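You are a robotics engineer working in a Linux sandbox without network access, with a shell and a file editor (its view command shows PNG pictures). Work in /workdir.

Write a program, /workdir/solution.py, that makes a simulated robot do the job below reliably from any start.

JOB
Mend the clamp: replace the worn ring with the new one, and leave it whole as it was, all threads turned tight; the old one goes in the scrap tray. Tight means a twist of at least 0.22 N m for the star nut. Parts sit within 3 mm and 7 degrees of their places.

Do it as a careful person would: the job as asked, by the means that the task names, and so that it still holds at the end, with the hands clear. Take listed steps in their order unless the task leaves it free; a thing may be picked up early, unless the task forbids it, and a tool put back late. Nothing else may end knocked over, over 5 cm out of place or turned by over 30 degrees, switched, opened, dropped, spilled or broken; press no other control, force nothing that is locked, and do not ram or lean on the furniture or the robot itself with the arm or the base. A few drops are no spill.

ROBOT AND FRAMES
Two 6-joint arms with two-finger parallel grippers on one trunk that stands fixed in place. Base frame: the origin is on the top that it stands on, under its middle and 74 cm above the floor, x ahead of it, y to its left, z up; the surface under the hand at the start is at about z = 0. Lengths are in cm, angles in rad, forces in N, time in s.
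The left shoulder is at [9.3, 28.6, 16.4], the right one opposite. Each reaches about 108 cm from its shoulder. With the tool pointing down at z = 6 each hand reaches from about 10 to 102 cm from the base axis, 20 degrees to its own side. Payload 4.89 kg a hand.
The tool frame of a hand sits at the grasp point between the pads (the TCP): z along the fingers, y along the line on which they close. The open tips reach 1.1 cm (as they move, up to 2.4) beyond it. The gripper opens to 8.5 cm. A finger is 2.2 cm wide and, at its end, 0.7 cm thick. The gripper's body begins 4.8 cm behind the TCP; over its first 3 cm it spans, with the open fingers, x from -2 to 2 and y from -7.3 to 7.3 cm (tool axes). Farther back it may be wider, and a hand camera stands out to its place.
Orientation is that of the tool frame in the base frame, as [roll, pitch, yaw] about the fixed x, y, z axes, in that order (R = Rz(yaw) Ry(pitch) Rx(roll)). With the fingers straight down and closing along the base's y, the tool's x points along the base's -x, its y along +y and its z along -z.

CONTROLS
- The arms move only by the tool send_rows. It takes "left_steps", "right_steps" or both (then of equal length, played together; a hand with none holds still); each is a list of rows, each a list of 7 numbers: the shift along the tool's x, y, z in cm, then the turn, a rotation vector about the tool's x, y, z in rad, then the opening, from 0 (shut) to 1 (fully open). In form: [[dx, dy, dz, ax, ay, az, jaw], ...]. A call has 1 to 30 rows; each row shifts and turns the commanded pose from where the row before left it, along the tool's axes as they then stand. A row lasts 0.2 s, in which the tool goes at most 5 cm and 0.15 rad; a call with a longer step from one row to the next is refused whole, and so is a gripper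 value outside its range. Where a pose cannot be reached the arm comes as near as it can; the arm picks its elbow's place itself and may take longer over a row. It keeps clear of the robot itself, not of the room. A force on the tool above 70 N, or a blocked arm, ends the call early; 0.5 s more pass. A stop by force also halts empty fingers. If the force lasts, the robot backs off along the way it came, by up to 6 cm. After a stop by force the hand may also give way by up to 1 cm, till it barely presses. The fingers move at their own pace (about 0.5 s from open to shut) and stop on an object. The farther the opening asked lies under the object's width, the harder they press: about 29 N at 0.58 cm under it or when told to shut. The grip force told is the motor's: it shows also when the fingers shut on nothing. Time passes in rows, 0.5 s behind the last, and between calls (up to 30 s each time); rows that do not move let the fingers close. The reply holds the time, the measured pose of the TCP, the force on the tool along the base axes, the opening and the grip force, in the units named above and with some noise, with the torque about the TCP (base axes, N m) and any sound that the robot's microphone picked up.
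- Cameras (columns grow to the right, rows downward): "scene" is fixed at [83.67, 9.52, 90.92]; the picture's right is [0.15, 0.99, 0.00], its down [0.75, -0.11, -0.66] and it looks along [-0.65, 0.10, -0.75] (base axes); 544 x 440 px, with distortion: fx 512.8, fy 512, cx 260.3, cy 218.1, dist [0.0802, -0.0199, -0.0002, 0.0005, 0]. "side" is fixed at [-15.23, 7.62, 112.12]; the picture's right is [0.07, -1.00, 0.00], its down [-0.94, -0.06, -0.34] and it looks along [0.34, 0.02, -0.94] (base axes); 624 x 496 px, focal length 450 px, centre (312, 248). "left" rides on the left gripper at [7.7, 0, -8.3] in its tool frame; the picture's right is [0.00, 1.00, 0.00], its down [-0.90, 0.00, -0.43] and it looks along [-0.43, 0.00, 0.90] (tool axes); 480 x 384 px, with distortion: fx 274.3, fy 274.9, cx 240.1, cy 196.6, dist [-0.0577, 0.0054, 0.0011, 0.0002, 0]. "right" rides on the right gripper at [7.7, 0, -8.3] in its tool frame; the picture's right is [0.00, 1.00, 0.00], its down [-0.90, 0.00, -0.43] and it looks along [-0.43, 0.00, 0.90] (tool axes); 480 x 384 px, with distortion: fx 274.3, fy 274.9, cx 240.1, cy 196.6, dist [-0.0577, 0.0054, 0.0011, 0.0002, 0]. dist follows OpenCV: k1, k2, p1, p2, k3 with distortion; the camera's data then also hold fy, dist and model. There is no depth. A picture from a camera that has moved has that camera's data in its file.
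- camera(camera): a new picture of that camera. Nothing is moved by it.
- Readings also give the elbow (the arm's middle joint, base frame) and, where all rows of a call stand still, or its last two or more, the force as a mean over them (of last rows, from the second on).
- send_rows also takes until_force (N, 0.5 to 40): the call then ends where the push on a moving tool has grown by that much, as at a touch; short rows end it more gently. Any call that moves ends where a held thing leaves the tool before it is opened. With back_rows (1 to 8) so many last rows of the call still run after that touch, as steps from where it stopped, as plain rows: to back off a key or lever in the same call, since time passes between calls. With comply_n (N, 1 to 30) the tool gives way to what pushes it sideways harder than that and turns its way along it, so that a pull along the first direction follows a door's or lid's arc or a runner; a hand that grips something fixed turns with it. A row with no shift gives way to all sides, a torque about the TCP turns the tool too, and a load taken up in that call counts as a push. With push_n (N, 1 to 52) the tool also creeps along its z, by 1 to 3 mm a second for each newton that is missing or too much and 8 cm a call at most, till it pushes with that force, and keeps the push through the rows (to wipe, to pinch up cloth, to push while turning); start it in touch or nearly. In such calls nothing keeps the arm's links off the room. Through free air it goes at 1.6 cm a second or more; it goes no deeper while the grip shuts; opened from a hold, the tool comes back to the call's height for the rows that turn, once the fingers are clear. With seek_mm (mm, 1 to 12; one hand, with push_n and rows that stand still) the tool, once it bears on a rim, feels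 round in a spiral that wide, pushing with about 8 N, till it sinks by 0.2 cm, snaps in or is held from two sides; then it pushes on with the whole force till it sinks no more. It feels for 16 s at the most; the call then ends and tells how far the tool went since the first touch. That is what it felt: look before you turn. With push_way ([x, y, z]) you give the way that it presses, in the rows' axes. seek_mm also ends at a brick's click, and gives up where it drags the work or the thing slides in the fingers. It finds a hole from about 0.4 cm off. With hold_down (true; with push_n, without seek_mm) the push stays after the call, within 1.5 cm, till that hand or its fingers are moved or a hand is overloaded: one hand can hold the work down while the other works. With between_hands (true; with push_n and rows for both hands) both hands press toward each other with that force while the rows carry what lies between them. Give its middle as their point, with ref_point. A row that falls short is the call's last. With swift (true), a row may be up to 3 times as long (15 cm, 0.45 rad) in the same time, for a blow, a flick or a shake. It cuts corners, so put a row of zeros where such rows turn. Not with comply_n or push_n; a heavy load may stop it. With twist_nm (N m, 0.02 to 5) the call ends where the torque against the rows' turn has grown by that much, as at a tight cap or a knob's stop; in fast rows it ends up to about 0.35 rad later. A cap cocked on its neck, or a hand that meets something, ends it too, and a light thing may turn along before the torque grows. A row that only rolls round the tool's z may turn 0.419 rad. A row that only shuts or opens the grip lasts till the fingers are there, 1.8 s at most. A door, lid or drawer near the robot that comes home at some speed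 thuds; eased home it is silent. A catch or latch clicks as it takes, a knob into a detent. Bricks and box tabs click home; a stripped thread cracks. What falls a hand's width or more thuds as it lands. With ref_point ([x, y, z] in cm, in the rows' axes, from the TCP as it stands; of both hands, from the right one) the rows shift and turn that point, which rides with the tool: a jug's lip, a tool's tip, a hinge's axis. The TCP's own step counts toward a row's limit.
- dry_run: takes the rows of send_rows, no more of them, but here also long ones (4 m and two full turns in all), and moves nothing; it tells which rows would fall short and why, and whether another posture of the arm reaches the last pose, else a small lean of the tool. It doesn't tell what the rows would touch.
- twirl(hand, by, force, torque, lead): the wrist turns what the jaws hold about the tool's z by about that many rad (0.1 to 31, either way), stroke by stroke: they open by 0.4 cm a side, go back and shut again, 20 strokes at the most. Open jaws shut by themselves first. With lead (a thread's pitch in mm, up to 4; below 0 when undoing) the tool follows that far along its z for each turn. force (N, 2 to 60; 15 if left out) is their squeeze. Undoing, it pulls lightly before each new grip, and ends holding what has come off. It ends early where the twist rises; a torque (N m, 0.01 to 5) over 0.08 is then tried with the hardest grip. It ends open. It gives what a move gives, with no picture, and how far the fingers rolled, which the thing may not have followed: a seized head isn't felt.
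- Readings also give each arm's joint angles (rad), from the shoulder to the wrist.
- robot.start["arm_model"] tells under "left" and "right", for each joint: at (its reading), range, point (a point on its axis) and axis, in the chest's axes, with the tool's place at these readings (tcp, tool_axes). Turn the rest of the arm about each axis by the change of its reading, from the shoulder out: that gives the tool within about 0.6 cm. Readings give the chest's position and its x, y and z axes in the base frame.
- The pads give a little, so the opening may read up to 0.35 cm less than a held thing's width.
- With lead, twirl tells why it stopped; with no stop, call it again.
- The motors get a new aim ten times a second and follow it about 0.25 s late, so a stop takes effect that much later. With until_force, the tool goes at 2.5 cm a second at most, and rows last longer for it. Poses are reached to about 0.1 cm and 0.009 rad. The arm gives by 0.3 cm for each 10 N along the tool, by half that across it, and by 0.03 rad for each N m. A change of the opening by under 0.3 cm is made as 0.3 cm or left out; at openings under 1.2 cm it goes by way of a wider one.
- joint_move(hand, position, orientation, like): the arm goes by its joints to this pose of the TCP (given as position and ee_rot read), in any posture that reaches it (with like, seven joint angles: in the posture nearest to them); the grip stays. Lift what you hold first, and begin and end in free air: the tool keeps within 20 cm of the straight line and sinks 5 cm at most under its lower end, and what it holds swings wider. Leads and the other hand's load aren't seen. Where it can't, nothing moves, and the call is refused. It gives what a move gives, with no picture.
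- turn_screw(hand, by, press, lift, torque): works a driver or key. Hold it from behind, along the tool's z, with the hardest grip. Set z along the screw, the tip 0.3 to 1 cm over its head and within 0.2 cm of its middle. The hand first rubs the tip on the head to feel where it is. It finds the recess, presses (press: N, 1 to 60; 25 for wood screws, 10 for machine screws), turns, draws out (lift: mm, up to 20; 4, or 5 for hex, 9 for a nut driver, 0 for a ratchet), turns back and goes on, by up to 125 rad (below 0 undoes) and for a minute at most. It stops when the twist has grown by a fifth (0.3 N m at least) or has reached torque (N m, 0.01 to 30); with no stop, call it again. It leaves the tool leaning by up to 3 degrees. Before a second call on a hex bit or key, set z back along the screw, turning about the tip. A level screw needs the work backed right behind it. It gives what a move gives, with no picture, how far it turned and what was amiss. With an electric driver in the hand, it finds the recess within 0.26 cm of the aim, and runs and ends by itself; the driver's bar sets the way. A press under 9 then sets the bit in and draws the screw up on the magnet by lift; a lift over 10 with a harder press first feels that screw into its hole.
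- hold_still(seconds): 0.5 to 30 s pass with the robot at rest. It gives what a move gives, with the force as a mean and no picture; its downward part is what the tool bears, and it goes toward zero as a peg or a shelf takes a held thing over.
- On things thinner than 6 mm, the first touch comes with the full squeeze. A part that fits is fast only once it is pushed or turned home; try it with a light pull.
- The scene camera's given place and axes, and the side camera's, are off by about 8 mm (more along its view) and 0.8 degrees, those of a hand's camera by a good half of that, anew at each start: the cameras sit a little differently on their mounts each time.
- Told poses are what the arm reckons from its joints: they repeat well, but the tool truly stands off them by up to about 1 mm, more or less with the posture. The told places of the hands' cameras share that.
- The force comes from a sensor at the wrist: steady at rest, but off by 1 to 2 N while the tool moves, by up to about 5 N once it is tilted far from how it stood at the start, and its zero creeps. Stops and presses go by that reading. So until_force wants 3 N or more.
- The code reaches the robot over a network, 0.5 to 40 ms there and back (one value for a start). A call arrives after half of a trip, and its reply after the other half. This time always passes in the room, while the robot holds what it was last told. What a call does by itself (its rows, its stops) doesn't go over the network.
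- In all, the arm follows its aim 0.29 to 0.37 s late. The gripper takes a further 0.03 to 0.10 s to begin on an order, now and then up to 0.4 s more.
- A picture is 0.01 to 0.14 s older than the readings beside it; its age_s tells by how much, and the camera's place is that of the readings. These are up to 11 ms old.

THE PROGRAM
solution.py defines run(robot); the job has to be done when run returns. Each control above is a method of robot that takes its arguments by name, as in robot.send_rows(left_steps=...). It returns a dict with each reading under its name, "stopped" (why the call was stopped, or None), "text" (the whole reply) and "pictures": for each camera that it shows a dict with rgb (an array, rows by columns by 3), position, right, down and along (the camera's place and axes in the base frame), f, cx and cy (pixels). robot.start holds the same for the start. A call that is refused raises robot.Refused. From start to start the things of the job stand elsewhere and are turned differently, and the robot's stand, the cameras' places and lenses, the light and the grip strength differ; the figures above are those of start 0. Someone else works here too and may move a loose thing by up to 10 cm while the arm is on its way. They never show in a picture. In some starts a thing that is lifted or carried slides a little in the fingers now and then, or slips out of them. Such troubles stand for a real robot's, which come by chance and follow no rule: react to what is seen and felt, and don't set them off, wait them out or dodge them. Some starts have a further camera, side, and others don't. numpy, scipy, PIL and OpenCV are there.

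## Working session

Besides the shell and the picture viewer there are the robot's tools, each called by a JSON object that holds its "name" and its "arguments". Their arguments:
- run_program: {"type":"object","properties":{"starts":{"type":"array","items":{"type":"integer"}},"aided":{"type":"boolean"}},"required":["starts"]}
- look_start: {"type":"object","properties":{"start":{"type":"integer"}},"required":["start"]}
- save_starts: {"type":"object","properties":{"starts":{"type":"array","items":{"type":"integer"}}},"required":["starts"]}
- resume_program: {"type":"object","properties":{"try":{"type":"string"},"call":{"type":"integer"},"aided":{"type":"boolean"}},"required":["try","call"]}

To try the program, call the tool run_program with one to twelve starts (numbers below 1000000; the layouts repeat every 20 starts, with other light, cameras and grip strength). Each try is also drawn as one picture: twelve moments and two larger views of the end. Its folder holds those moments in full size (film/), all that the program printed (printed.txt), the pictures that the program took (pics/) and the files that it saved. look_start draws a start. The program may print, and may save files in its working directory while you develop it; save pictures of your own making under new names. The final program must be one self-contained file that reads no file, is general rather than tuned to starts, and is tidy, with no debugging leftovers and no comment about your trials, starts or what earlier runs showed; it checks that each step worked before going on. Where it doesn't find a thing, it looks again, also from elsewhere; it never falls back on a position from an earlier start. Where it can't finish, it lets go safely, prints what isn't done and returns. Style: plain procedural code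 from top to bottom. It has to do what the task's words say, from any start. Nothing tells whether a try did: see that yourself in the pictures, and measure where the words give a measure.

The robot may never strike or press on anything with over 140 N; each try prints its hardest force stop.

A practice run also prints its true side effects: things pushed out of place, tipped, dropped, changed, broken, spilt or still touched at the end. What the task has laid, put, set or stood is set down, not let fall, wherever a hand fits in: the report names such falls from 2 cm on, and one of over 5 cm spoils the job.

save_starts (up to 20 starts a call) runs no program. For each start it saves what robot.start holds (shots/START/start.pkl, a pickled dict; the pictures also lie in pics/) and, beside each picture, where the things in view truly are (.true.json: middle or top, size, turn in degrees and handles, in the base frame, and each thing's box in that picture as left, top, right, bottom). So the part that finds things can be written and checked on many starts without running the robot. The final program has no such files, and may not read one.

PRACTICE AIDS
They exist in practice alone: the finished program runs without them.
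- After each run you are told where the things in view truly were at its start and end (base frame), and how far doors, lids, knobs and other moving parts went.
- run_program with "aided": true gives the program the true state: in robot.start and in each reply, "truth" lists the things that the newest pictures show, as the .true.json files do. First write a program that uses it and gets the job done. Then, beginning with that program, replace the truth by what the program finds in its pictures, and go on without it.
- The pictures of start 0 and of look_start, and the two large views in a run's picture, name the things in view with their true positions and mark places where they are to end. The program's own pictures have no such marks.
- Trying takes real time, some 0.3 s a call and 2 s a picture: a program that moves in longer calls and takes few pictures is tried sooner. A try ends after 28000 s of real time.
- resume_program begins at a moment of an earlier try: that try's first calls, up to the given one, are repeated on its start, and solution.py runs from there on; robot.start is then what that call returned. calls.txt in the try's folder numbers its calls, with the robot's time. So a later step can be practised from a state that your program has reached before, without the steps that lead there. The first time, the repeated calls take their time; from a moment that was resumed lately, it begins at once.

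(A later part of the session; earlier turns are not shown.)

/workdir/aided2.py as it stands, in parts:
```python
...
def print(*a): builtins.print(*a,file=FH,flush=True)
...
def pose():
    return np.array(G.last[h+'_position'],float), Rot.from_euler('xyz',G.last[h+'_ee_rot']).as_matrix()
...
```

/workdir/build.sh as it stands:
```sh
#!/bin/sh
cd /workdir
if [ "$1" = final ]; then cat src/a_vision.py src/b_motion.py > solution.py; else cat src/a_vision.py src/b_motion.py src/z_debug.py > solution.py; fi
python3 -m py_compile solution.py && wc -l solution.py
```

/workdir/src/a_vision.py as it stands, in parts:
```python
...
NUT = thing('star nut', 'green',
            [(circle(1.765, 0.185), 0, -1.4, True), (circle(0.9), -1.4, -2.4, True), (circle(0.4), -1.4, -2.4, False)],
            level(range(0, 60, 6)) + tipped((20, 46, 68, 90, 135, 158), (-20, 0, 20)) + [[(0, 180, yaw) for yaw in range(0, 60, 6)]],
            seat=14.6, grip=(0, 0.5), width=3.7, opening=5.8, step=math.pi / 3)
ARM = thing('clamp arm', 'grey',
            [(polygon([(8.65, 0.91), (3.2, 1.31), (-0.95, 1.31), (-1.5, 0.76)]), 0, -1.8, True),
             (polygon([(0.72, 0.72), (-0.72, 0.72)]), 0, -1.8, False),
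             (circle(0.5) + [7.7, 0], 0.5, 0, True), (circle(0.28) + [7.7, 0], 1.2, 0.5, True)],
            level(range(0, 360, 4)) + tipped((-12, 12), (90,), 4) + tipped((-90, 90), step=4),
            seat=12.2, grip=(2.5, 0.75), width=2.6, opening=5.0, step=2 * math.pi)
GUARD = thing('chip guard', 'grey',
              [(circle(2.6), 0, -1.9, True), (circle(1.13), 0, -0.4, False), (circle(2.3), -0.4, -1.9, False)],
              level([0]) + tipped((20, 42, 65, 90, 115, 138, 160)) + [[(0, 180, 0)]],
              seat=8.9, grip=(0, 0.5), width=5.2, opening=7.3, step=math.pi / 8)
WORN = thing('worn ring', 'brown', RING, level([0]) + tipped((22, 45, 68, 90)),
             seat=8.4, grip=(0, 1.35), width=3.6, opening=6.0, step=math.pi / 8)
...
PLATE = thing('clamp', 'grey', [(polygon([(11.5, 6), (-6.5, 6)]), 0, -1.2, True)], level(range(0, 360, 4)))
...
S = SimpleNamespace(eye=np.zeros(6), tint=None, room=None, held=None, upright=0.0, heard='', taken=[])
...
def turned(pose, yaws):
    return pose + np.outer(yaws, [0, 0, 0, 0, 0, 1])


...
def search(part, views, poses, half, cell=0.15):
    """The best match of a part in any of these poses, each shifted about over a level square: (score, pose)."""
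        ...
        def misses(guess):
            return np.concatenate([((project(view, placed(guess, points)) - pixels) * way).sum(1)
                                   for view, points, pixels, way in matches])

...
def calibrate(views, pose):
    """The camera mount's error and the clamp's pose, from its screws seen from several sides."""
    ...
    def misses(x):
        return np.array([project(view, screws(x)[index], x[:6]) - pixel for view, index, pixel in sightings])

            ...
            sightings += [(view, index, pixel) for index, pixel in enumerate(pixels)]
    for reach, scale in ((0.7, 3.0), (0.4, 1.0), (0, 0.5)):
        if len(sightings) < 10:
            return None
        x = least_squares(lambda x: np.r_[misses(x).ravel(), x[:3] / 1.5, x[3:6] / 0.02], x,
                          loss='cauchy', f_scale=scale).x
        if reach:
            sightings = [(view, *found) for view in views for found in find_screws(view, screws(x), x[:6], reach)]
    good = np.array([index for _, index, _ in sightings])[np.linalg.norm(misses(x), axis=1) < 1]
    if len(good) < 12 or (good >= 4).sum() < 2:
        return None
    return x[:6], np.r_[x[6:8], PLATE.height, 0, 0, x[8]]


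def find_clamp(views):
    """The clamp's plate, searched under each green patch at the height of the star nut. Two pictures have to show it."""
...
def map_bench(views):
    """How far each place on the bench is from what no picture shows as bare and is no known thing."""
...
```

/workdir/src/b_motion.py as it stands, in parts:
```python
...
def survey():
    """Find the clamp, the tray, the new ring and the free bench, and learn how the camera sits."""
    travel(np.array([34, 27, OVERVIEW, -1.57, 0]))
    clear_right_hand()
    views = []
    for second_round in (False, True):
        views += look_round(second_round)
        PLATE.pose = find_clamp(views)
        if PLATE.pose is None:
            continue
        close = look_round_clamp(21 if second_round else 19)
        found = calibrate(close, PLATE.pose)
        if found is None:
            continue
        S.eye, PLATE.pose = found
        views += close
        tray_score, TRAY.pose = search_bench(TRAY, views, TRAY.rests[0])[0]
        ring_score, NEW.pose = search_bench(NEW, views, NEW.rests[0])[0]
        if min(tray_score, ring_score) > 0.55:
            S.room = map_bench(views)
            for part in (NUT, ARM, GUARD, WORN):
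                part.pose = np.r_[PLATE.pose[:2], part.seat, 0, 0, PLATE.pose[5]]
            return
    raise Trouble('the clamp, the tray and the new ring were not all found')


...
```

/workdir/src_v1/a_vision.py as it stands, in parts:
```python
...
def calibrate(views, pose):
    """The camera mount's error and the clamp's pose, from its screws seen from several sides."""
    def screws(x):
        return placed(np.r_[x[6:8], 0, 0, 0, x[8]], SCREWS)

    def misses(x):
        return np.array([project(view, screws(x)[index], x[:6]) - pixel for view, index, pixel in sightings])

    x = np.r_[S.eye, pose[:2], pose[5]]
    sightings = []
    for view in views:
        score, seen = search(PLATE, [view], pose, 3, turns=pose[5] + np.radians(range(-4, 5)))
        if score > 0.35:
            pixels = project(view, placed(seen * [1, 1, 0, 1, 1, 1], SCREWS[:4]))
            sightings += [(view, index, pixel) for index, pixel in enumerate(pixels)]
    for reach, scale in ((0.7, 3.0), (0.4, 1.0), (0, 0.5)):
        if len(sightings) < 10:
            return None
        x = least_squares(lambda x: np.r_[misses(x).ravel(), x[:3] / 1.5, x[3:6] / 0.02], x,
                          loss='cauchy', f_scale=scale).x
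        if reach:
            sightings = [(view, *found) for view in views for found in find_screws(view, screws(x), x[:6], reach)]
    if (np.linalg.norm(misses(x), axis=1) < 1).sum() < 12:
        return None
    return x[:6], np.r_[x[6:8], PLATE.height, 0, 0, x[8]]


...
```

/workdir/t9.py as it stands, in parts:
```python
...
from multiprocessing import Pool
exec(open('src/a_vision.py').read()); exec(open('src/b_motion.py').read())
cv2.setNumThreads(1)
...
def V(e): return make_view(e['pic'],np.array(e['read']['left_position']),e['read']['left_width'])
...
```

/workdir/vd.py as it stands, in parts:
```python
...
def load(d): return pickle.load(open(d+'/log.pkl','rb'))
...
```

```bash
cd /workdir && python3 - <<'E'
p='src/a_vision.py'; s=open(p).read()
s=s.replace("""    good = np.array([index for _, index, _ in sightings])[np.linalg.norm(misses(x), axis=1) < 1]
    if len(good) < 12 or (good >= 4).sum() < 2:
        return None
""","""    if (np.linalg.norm(misses(x), axis=1) < 1).sum() < 12:
        return None
""")
open(p,'w').write(s)
p='src/b_motion.py'; s=open(p).read()
s=s.replace("""        views += close
        tray_score""","""        views += close
        for part in (NUT, ARM, GUARD, WORN):
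            part.pose = np.r_[PLATE.pose[:2], part.seat, 0, 0, PLATE.pose[5]]
        nut_score, _ = search(NUT, close, turned(NUT.pose, NUT.rests[0][:, 5]), 0.3)
        tray_score""")
s=s.replace("""        if min(tray_score, ring_score) > 0.55:
            S.room = map_bench(views)
            for part in (NUT, ARM, GUARD, WORN):
                part.pose = np.r_[PLATE.pose[:2], part.seat, 0, 0, PLATE.pose[5]]
""","""        if min(nut_score, tray_score, ring_score) > 0.5:
            S.room = map_bench(views)
""")
open(p,'w').write(s)
E
cat > t17.py <<'E'
from t9 import *
def f(d):
    L=pickle.load(open(d+'/log.pkl','rb')); S.tint=None; S.eye=np.zeros(6); S.room=None
    vs=[V(e) for e in L[:9]]; tr={t['name']:t for e in L[:9] for t in e['truth']}; c=tr['star nut']['centre']
    S.eye,p=calibrate(vs[3:],find_clamp(vs[:3]))
    return search(NUT, vs[3:], turned(np.r_[p[:2],NUT.seat,p[3:]], NUT.rests[0][:, 5]), 0.3)[0]
ds=[d for d in sorted(sum((glob.glob(g) for g in sys.argv[1:]),[])) if d!='runs/025_start1']
print(np.sort(Pool(2).map(f,ds)))
E
python3 t17.py 'runs/025_*' 'runs/022_start*'  'runs/023_*' 'runs/018_*'; ./build.sh; python3 mont.py v/m.png 3 1.2 runs/025_start{45,55,60}/room.png
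```

```text
[0.69 0.69 0.69 0.7  0.71 0.71 0.72 0.72 0.72 0.72 0.72 0.72 0.72 0.72 0.72 0.72 0.72 0.73 0.73 0.73 0.73 0.73 0.73 0.73 0.74 0.74 0.74 0.74 0.74 0.74 0.74 0.75 0.75 0.76 0.76]
1162 solution.py
```

View /workdir/v/m.png

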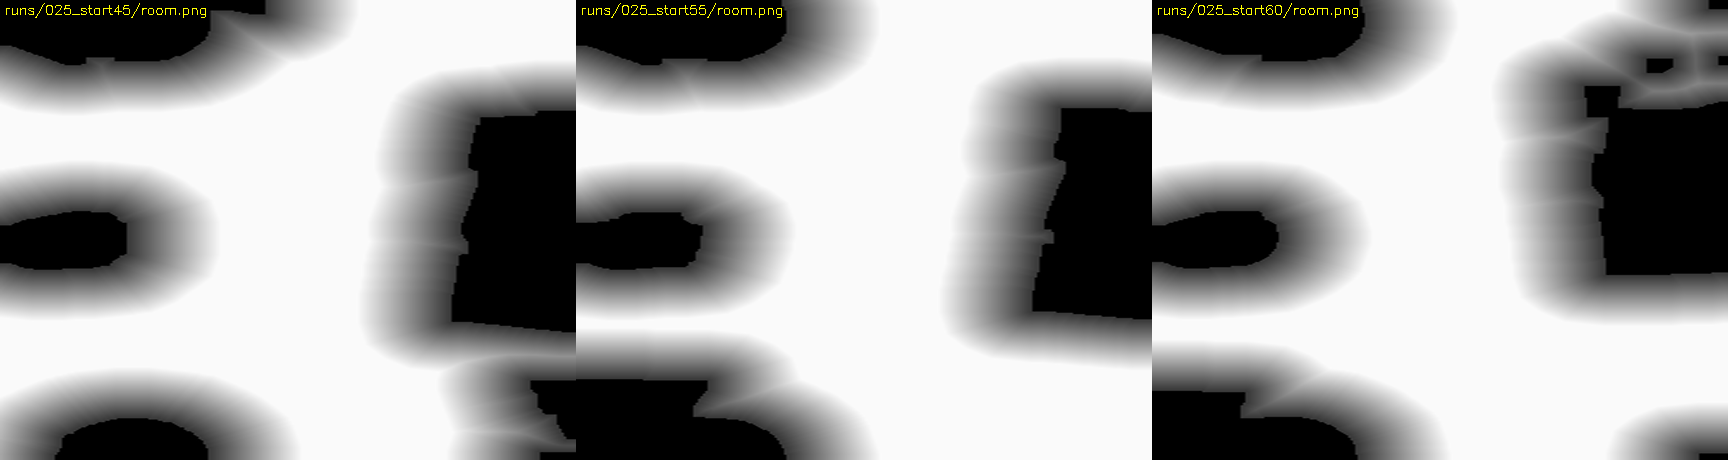

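{"name": "run_program", "arguments": {"starts": [1,55,64,65,67,74,76,77,80,71,72,73], "aided": true}}

```text
start 1: the program ran to its end; ended at 812 s after 224 calls; force stops 0; side effects: none; picture: runs/026_start1/film.png
truly, at the start (base frame, cm): new ring middle [16.9, -0.5, 0.7], turned 6.0 degrees; clamp arm middle [27.5, -5.6, 11.9], turned -90.0 degrees; chip guard middle [27.5, -2.0, 8.0], turned -90.0 degrees; star nut middle [27.5, -2.0, 13.4], turned -90.0 degrees; swing scrap top [26.5, -26.0, 0.4], turned -90.0 degrees; leaflet middle [52.0, -1.5, 13.3], turned -86.0 degrees; scrap tray middle [26.5, -26.0, 1.5], turned -90.0 degrees
truly, at the end (base frame, cm): clamp arm middle [27.5, -5.6, 11.9], turned -90.0 degrees; chip guard middle [27.5, -2.0, 8.0], turned -105.0 degrees; star nut middle [27.5, -2.0, 13.4], turned 88.0 degrees; worn ring middle [26.5, -26.1, 1.1], turned -90.0 degrees; swing scrap top [26.5, -26.0, 0.4], turned -90.0 degrees; leaflet middle [52.0, -1.5, 13.3], turned -86.0 degrees; scrap tray middle [26.5, -26.0, 1.5], turned -90.0 degrees
The clamp is mended.

start 55: the program ran to its end; ended at 822 s after 241 calls; force stops 0; side effects: none; picture: runs/026_start55/film.png
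truly, at the start (base frame, cm): new ring middle [6.8, 6.9, 0.7], turned 162.0 degrees; clamp arm middle [22.5, 9.4, 11.9], turned -90.0 degrees; chip guard middle [22.5, 13.0, 8.0], turned -90.0 degrees; star nut middle [22.5, 13.0, 13.4], turned -90.0 degrees; leaflet middle [50.1, 5.7, 13.3], turned -96.0 degrees
truly, at the end (base frame, cm): new ring middle [22.5, 13.0, 7.7], turned -165.0 degrees; clamp arm middle [22.5, 9.5, 11.9], turned -90.0 degrees; chip guard middle [22.5, 13.0, 8.0], turned -93.0 degrees; star nut middle [22.5, 13.0, 13.4], turned 86.0 degrees; worn ring middle [21.5, -10.9, 1.1], turned -99.0 degrees; swing scrap top [21.5, -11.0, 0.4], turned -90.0 degrees; leaflet middle [50.1, 5.7, 13.3], turned -96.0 degrees; scrap tray middle [21.5, -11.0, 1.5], turned -90.0 degrees
The clamp is mended.

start 64: the program ran to its end; ended at 1040 s after 357 calls; force stops 0; side effects: none; picture: runs/026_start64/film.png
truly, at the start (base frame, cm): new ring middle [21.9, 21.1, 0.7], turned 135.0 degrees; clamp arm middle [27.5, -0.6, 11.9], turned -90.0 degrees; chip guard middle [27.5, 3.0, 8.0], turned -90.0 degrees; star nut middle [27.5, 3.0, 13.4], turned -90.0 degrees; swing scrap top [26.5, -21.0, 0.4], turned -90.0 degrees; leaflet middle [54.0, 1.7, 13.3], turned -75.0 degrees; scrap tray middle [26.5, -21.0, 1.5], turned -90.0 degrees
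truly, at the end (base frame, cm): new ring middle [27.5, 3.0, 7.7], turned 135.0 degrees; clamp arm middle [27.4, -0.6, 11.9], turned -91.0 degrees; chip guard middle [27.5, 3.0, 8.0], turned -99.0 degrees; star nut middle [27.5, 3.0, 13.4], turned -152.0 degrees; worn ring middle [26.6, -20.9, 1.1], turned -90.0 degrees; swing scrap top [26.5, -21.0, 0.4], turned -90.0 degrees; leaflet middle [54.0, 1.7, 13.3], turned -75.0 degrees; scrap tray middle [26.5, -21.0, 1.5], turned -90.0 degrees
Trying again: the clamp arm slipped out of the fingers
The clamp is mended.

start 65: the program ran to its end; ended at 690 s after 194 calls; force stops 0; side effects: none; picture: runs/026_start65/film.png
truly, at the start (base frame, cm): new ring middle [1.3, 10.0, 0.7], turned 144.0 degrees; clamp arm middle [17.5, -0.6, 11.9], turned -90.0 degrees; chip guard middle [17.5, 3.0, 8.0], turned -90.0 degrees; star nut middle [17.5, 3.0, 13.4], turned -90.0 degrees; swing scrap top [16.5, -21.0, 0.4], turned -90.0 degrees; leaflet middle [49.3, 4.0, 13.3], turned -95.0 degrees; leaflet middle [80.1, 2.0, 13.3], turned 90.0 degrees
truly, at the end (base frame, cm): new ring middle [17.5, 3.0, 7.7], turned 166.0 degrees; clamp arm middle [17.5, -0.5, 11.9], turned -90.0 degrees; chip guard middle [17.5, 3.0, 8.0], turned -93.0 degrees; star nut middle [17.5, 3.0, 13.4], turned 93.0 degrees; worn ring middle [16.5, -20.9, 1.1], turned -89.0 degrees; swing scrap top [16.5, -21.0, 0.4], turned -90.0 degrees; leaflet middle [49.3, 4.0, 13.3], turned -95.0 degrees; scrap tray middle [16.5, -21.0, 1.5], turned -90.0 degrees
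The clamp is mended.

start 67: the program ran to its end; ended at 733 s after 196 calls; force stops 0; side effects: none; picture: runs/026_start67/film.png
truly, at the start (base frame, cm): new ring middle [34.9, 9.1, 0.7], turned -111.0 degrees; clamp arm middle [27.5, -5.6, 11.9], turned -90.0 degrees; chip guard middle [27.5, -2.0, 8.0], turned -90.0 degrees; star nut middle [27.5, -2.0, 13.4], turned -90.0 degrees; swing scrap top [26.5, -26.0, 0.4], turned -90.0 degrees; leaflet middle [51.1, 3.1, 13.3], turned -84.0 degrees; scrap tray middle [26.5, -26.0, 1.5], turned -90.0 degrees
truly, at the end (base frame, cm): new ring middle [27.5, -2.0, 7.7], turned -89.0 degrees; clamp arm middle [27.5, -5.6, 11.9], turned -90.0 degrees; chip guard middle [27.5, -2.0, 8.0], turned -56.0 degrees; star nut middle [27.5, -2.0, 13.4], turned 90.0 degrees; worn ring middle [26.5, -25.8, 1.1], turned -90.0 degrees; swing scrap top [26.5, -26.0, 0.4], turned -90.0 degrees; leaflet middle [51.1, 3.1, 13.3], turned -84.0 degrees; scrap tray middle [26.5, -26.0, 1.5], turned -90.0 degrees
The clamp is mended.

start 74: the program ran to its end; ended at 696 s after 197 calls; force stops 0; side effects: none; picture: runs/026_start74/film.png
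truly, at the start (base frame, cm): new ring middle [9.3, 16.5, 0.7], turned -174.0 degrees; clamp arm middle [22.5, 4.4, 11.9], turned -90.0 degrees; chip guard middle [22.5, 8.0, 8.0], turned -90.0 degrees; star nut middle [22.5, 8.0, 13.4], turned -90.0 degrees; swing scrap top [21.5, -16.0, 0.4], turned -90.0 degrees; leaflet middle [48.8, 17.5, 13.3], turned -105.0 degrees
truly, at the end (base frame, cm): new ring middle [22.5, 8.0, 7.7], turned -174.0 degrees; clamp arm middle [22.5, 4.4, 11.9], turned -90.0 degrees; chip guard middle [22.5, 8.0, 8.0], turned -84.0 degrees; star nut middle [22.5, 8.0, 13.4], turned 79.0 degrees; worn ring middle [21.5, -15.9, 1.1], turned -90.0 degrees; swing scrap top [21.5, -16.0, 0.4], turned -90.0 degrees; leaflet middle [48.8, 17.5, 13.3], turned -105.0 degrees; scrap tray middle [21.5, -16.0, 1.5], turned -90.0 degrees
The clamp is mended.

start 76: the program ran to its end; ended at 751 s after 231 calls; force stops 0; side effects: none; picture: runs/026_start76/film.png
truly, at the start (base frame, cm): new ring middle [13.2, 20.2, 0.7], turned 5.0 degrees; clamp arm middle [27.5, -0.6, 11.9], turned -90.0 degrees; chip guard middle [27.5, 3.0, 8.0], turned -90.0 degrees; star nut middle [27.5, 3.0, 13.4], turned -90.0 degrees; swing scrap top [26.5, -21.0, 0.4], turned -90.0 degrees; leaflet middle [59.6, -5.9, 13.3], turned -79.0 degrees; scrap tray middle [26.5, -21.0, 1.5], turned -90.0 degrees
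truly, at the end (base frame, cm): new ring middle [27.5, 3.0, 7.7], turned 6.0 degrees; clamp arm middle [27.5, -0.6, 11.9], turned -90.0 degrees; chip guard middle [27.5, 3.0, 8.0], turned -79.0 degrees; star nut middle [27.5, 3.0, 13.4], turned 96.0 degrees; worn ring middle [26.5, -20.9, 1.1], turned -91.0 degrees; swing scrap top [26.5, -21.0, 0.4], turned -90.0 degrees; scrap tray middle [26.5, -21.0, 1.5], turned -90.0 degrees; leaflet middle [59.6, -5.9, 13.3], turned -79.0 degrees
The clamp is mended.

start 77: the program ran to its end; ended at 693 s after 197 calls; force stops 0; side effects: none; picture: runs/026_start77/film.png
truly, at the start (base frame, cm): new ring middle [9.9, 3.3, 0.7], turned -12.0 degrees; clamp arm middle [27.5, -5.6, 11.9], turned -90.0 degrees; chip guard middle [27.5, -2.0, 8.0], turned -90.0 degrees; star nut middle [27.5, -2.0, 13.4], turned -90.0 degrees; swing scrap top [26.5, -26.0, 0.4], turned -90.0 degrees; leaflet middle [51.8, 7.2, 13.3], turned -73.0 degrees; scrap tray middle [26.5, -26.0, 1.5], turned -90.0 degrees; leaflet middle [90.1, -3.0, 13.3], turned 90.0 degrees
truly, at the end (base frame, cm): clamp arm middle [27.5, -5.6, 11.9], turned -90.0 degrees; chip guard middle [27.5, -2.0, 8.0], turned -84.0 degrees; star nut middle [27.5, -2.0, 13.4], turned 88.0 degrees; worn ring middle [26.5, -25.8, 1.1], turned -90.0 degrees; swing scrap top [26.5, -26.0, 0.4], turned -90.0 degrees; leaflet middle [51.8, 7.2, 13.3], turned -73.0 degrees; scrap tray middle [26.5, -26.0, 1.5], turned -90.0 degrees
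The clamp is mended.

start 80: the program ran to its end; ended at 738 s after 198 calls; force stops 0; side effects: none; picture: runs/026_start80/film.png
truly, at the start (base frame, cm): new ring middle [3.7, 14.0, 0.7], turned -11.0 degrees; clamp arm middle [22.5, 4.4, 11.9], turned -90.0 degrees; chip guard middle [22.5, 8.0, 8.0], turned -90.0 degrees; star nut middle [22.5, 8.0, 13.4], turned -90.0 degrees; swing scrap top [21.5, -16.0, 0.4], turned -90.0 degrees; leaflet middle [47.1, 13.9, 13.3], turned -85.0 degrees
truly, at the end (base frame, cm): clamp arm middle [22.5, 4.4, 11.9], turned -90.0 degrees; chip guard middle [22.5, 8.0, 8.0], turned -38.0 degrees; star nut middle [22.5, 8.0, 13.4], turned 64.0 degrees; worn ring middle [21.5, -15.9, 1.1], turned -90.0 degrees; swing scrap top [21.5, -16.0, 0.4], turned -90.0 degrees; leaflet middle [47.1, 13.9, 13.3], turned -85.0 degrees; scrap tray middle [21.5, -16.0, 1.5], turned -90.0 degrees
The clamp is mended.

start 71: the program ran to its end; ended at 770 s after 240 calls; force stops 0; side effects: none; picture: runs/026_start71/film.png
truly, at the start (base frame, cm): new ring middle [30.1, 21.4, 0.7], turned 139.0 degrees; clamp arm middle [27.5, -0.6, 11.9], turned -90.0 degrees; chip guard middle [27.5, 3.0, 8.0], turned -90.0 degrees; star nut middle [27.5, 3.0, 13.4], turned -90.0 degrees; swing scrap top [26.5, -21.0, 0.4], turned -90.0 degrees; leaflet middle [50.4, -9.9, 13.3], turned -96.0 degrees; scrap tray middle [26.5, -21.0, 1.5], turned -90.0 degrees
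truly, at the end (base frame, cm): new ring middle [27.5, 3.0, 7.7], turned 71.0 degrees; clamp arm middle [27.5, -0.6, 11.9], turned -90.0 degrees; chip guard middle [27.5, 3.0, 8.0], turned -97.0 degrees; star nut middle [27.5, 3.0, 13.4], turned 89.0 degrees; worn ring middle [26.5, -20.9, 1.1], turned -90.0 degrees; swing scrap top [26.5, -21.0, 0.4], turned -90.0 degrees; leaflet middle [50.4, -9.9, 13.3], turned -96.0 degrees; scrap tray middle [26.5, -21.0, 1.5], turned -90.0 degrees
The clamp is mended.

start 72: the program ran to its end; ended at 728 s after 197 calls; force stops 0; side effects: none; picture: runs/026_start72/film.png
truly, at the start (base frame, cm): new ring middle [35.5, 31.8, 0.7], turned -170.0 degrees; clamp arm middle [27.5, -0.6, 11.9], turned -90.0 degrees; chip guard middle [27.5, 3.0, 8.0], turned -90.0 degrees; star nut middle [27.5, 3.0, 13.4], turned -90.0 degrees; swing scrap top [26.5, -21.0, 0.4], turned -90.0 degrees; leaflet middle [59.3, 7.8, 13.3], turned -89.0 degrees; scrap tray middle [26.5, -21.0, 1.5], turned -90.0 degrees
truly, at the end (base frame, cm): new ring middle [27.5, 3.0, 7.7], turned -168.0 degrees; clamp arm middle [27.5, -0.6, 11.9], turned -90.0 degrees; chip guard middle [27.5, 3.0, 8.0], turned -85.0 degrees; star nut middle [27.5, 3.0, 13.4], turned 83.0 degrees; worn ring middle [26.5, -20.9, 1.1], turned -89.0 degrees; swing scrap top [26.5, -21.0, 0.4], turned -90.0 degrees; leaflet middle [59.3, 7.8, 13.3], turned -89.0 degrees; scrap tray middle [26.5, -21.0, 1.5], turned -90.0 degrees
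The clamp is mended.

start 73: the program ran to its end; ended at 750 s after 249 calls; force stops 0; side effects: none; picture: runs/026_start73/film.png
truly, at the start (base frame, cm): new ring middle [26.1, 31.7, 0.7], turned 56.0 degrees; clamp arm middle [22.5, 4.4, 11.9], turned -90.0 degrees; chip guard middle [22.5, 8.0, 8.0], turned -90.0 degrees; star nut middle [22.5, 8.0, 13.4], turned -90.0 degrees; swing scrap top [21.5, -16.0, 0.4], turned -90.0 degrees; leaflet middle [47.7, 10.7, 13.3], turned -78.0 degrees; leaflet middle [85.1, 7.0, 13.3], turned 90.0 degrees
truly, at the end (base frame, cm): new ring middle [22.5, 8.0, 7.7], turned 56.0 degrees; clamp arm middle [22.6, 4.4, 11.9], turned -89.0 degrees; chip guard middle [22.5, 8.0, 8.0], turned -83.0 degrees; star nut middle [22.5, 8.0, 13.4], turned 84.0 degrees; worn ring middle [21.6, -15.8, 1.1], turned -90.0 degrees; swing scrap top [21.5, -16.0, 0.4], turned -90.0 degrees; leaflet middle [47.7, 10.7, 13.3], turned -78.0 degrees; scrap tray middle [21.5, -16.0, 1.5], turned -90.0 degrees
The clamp is mended.
```

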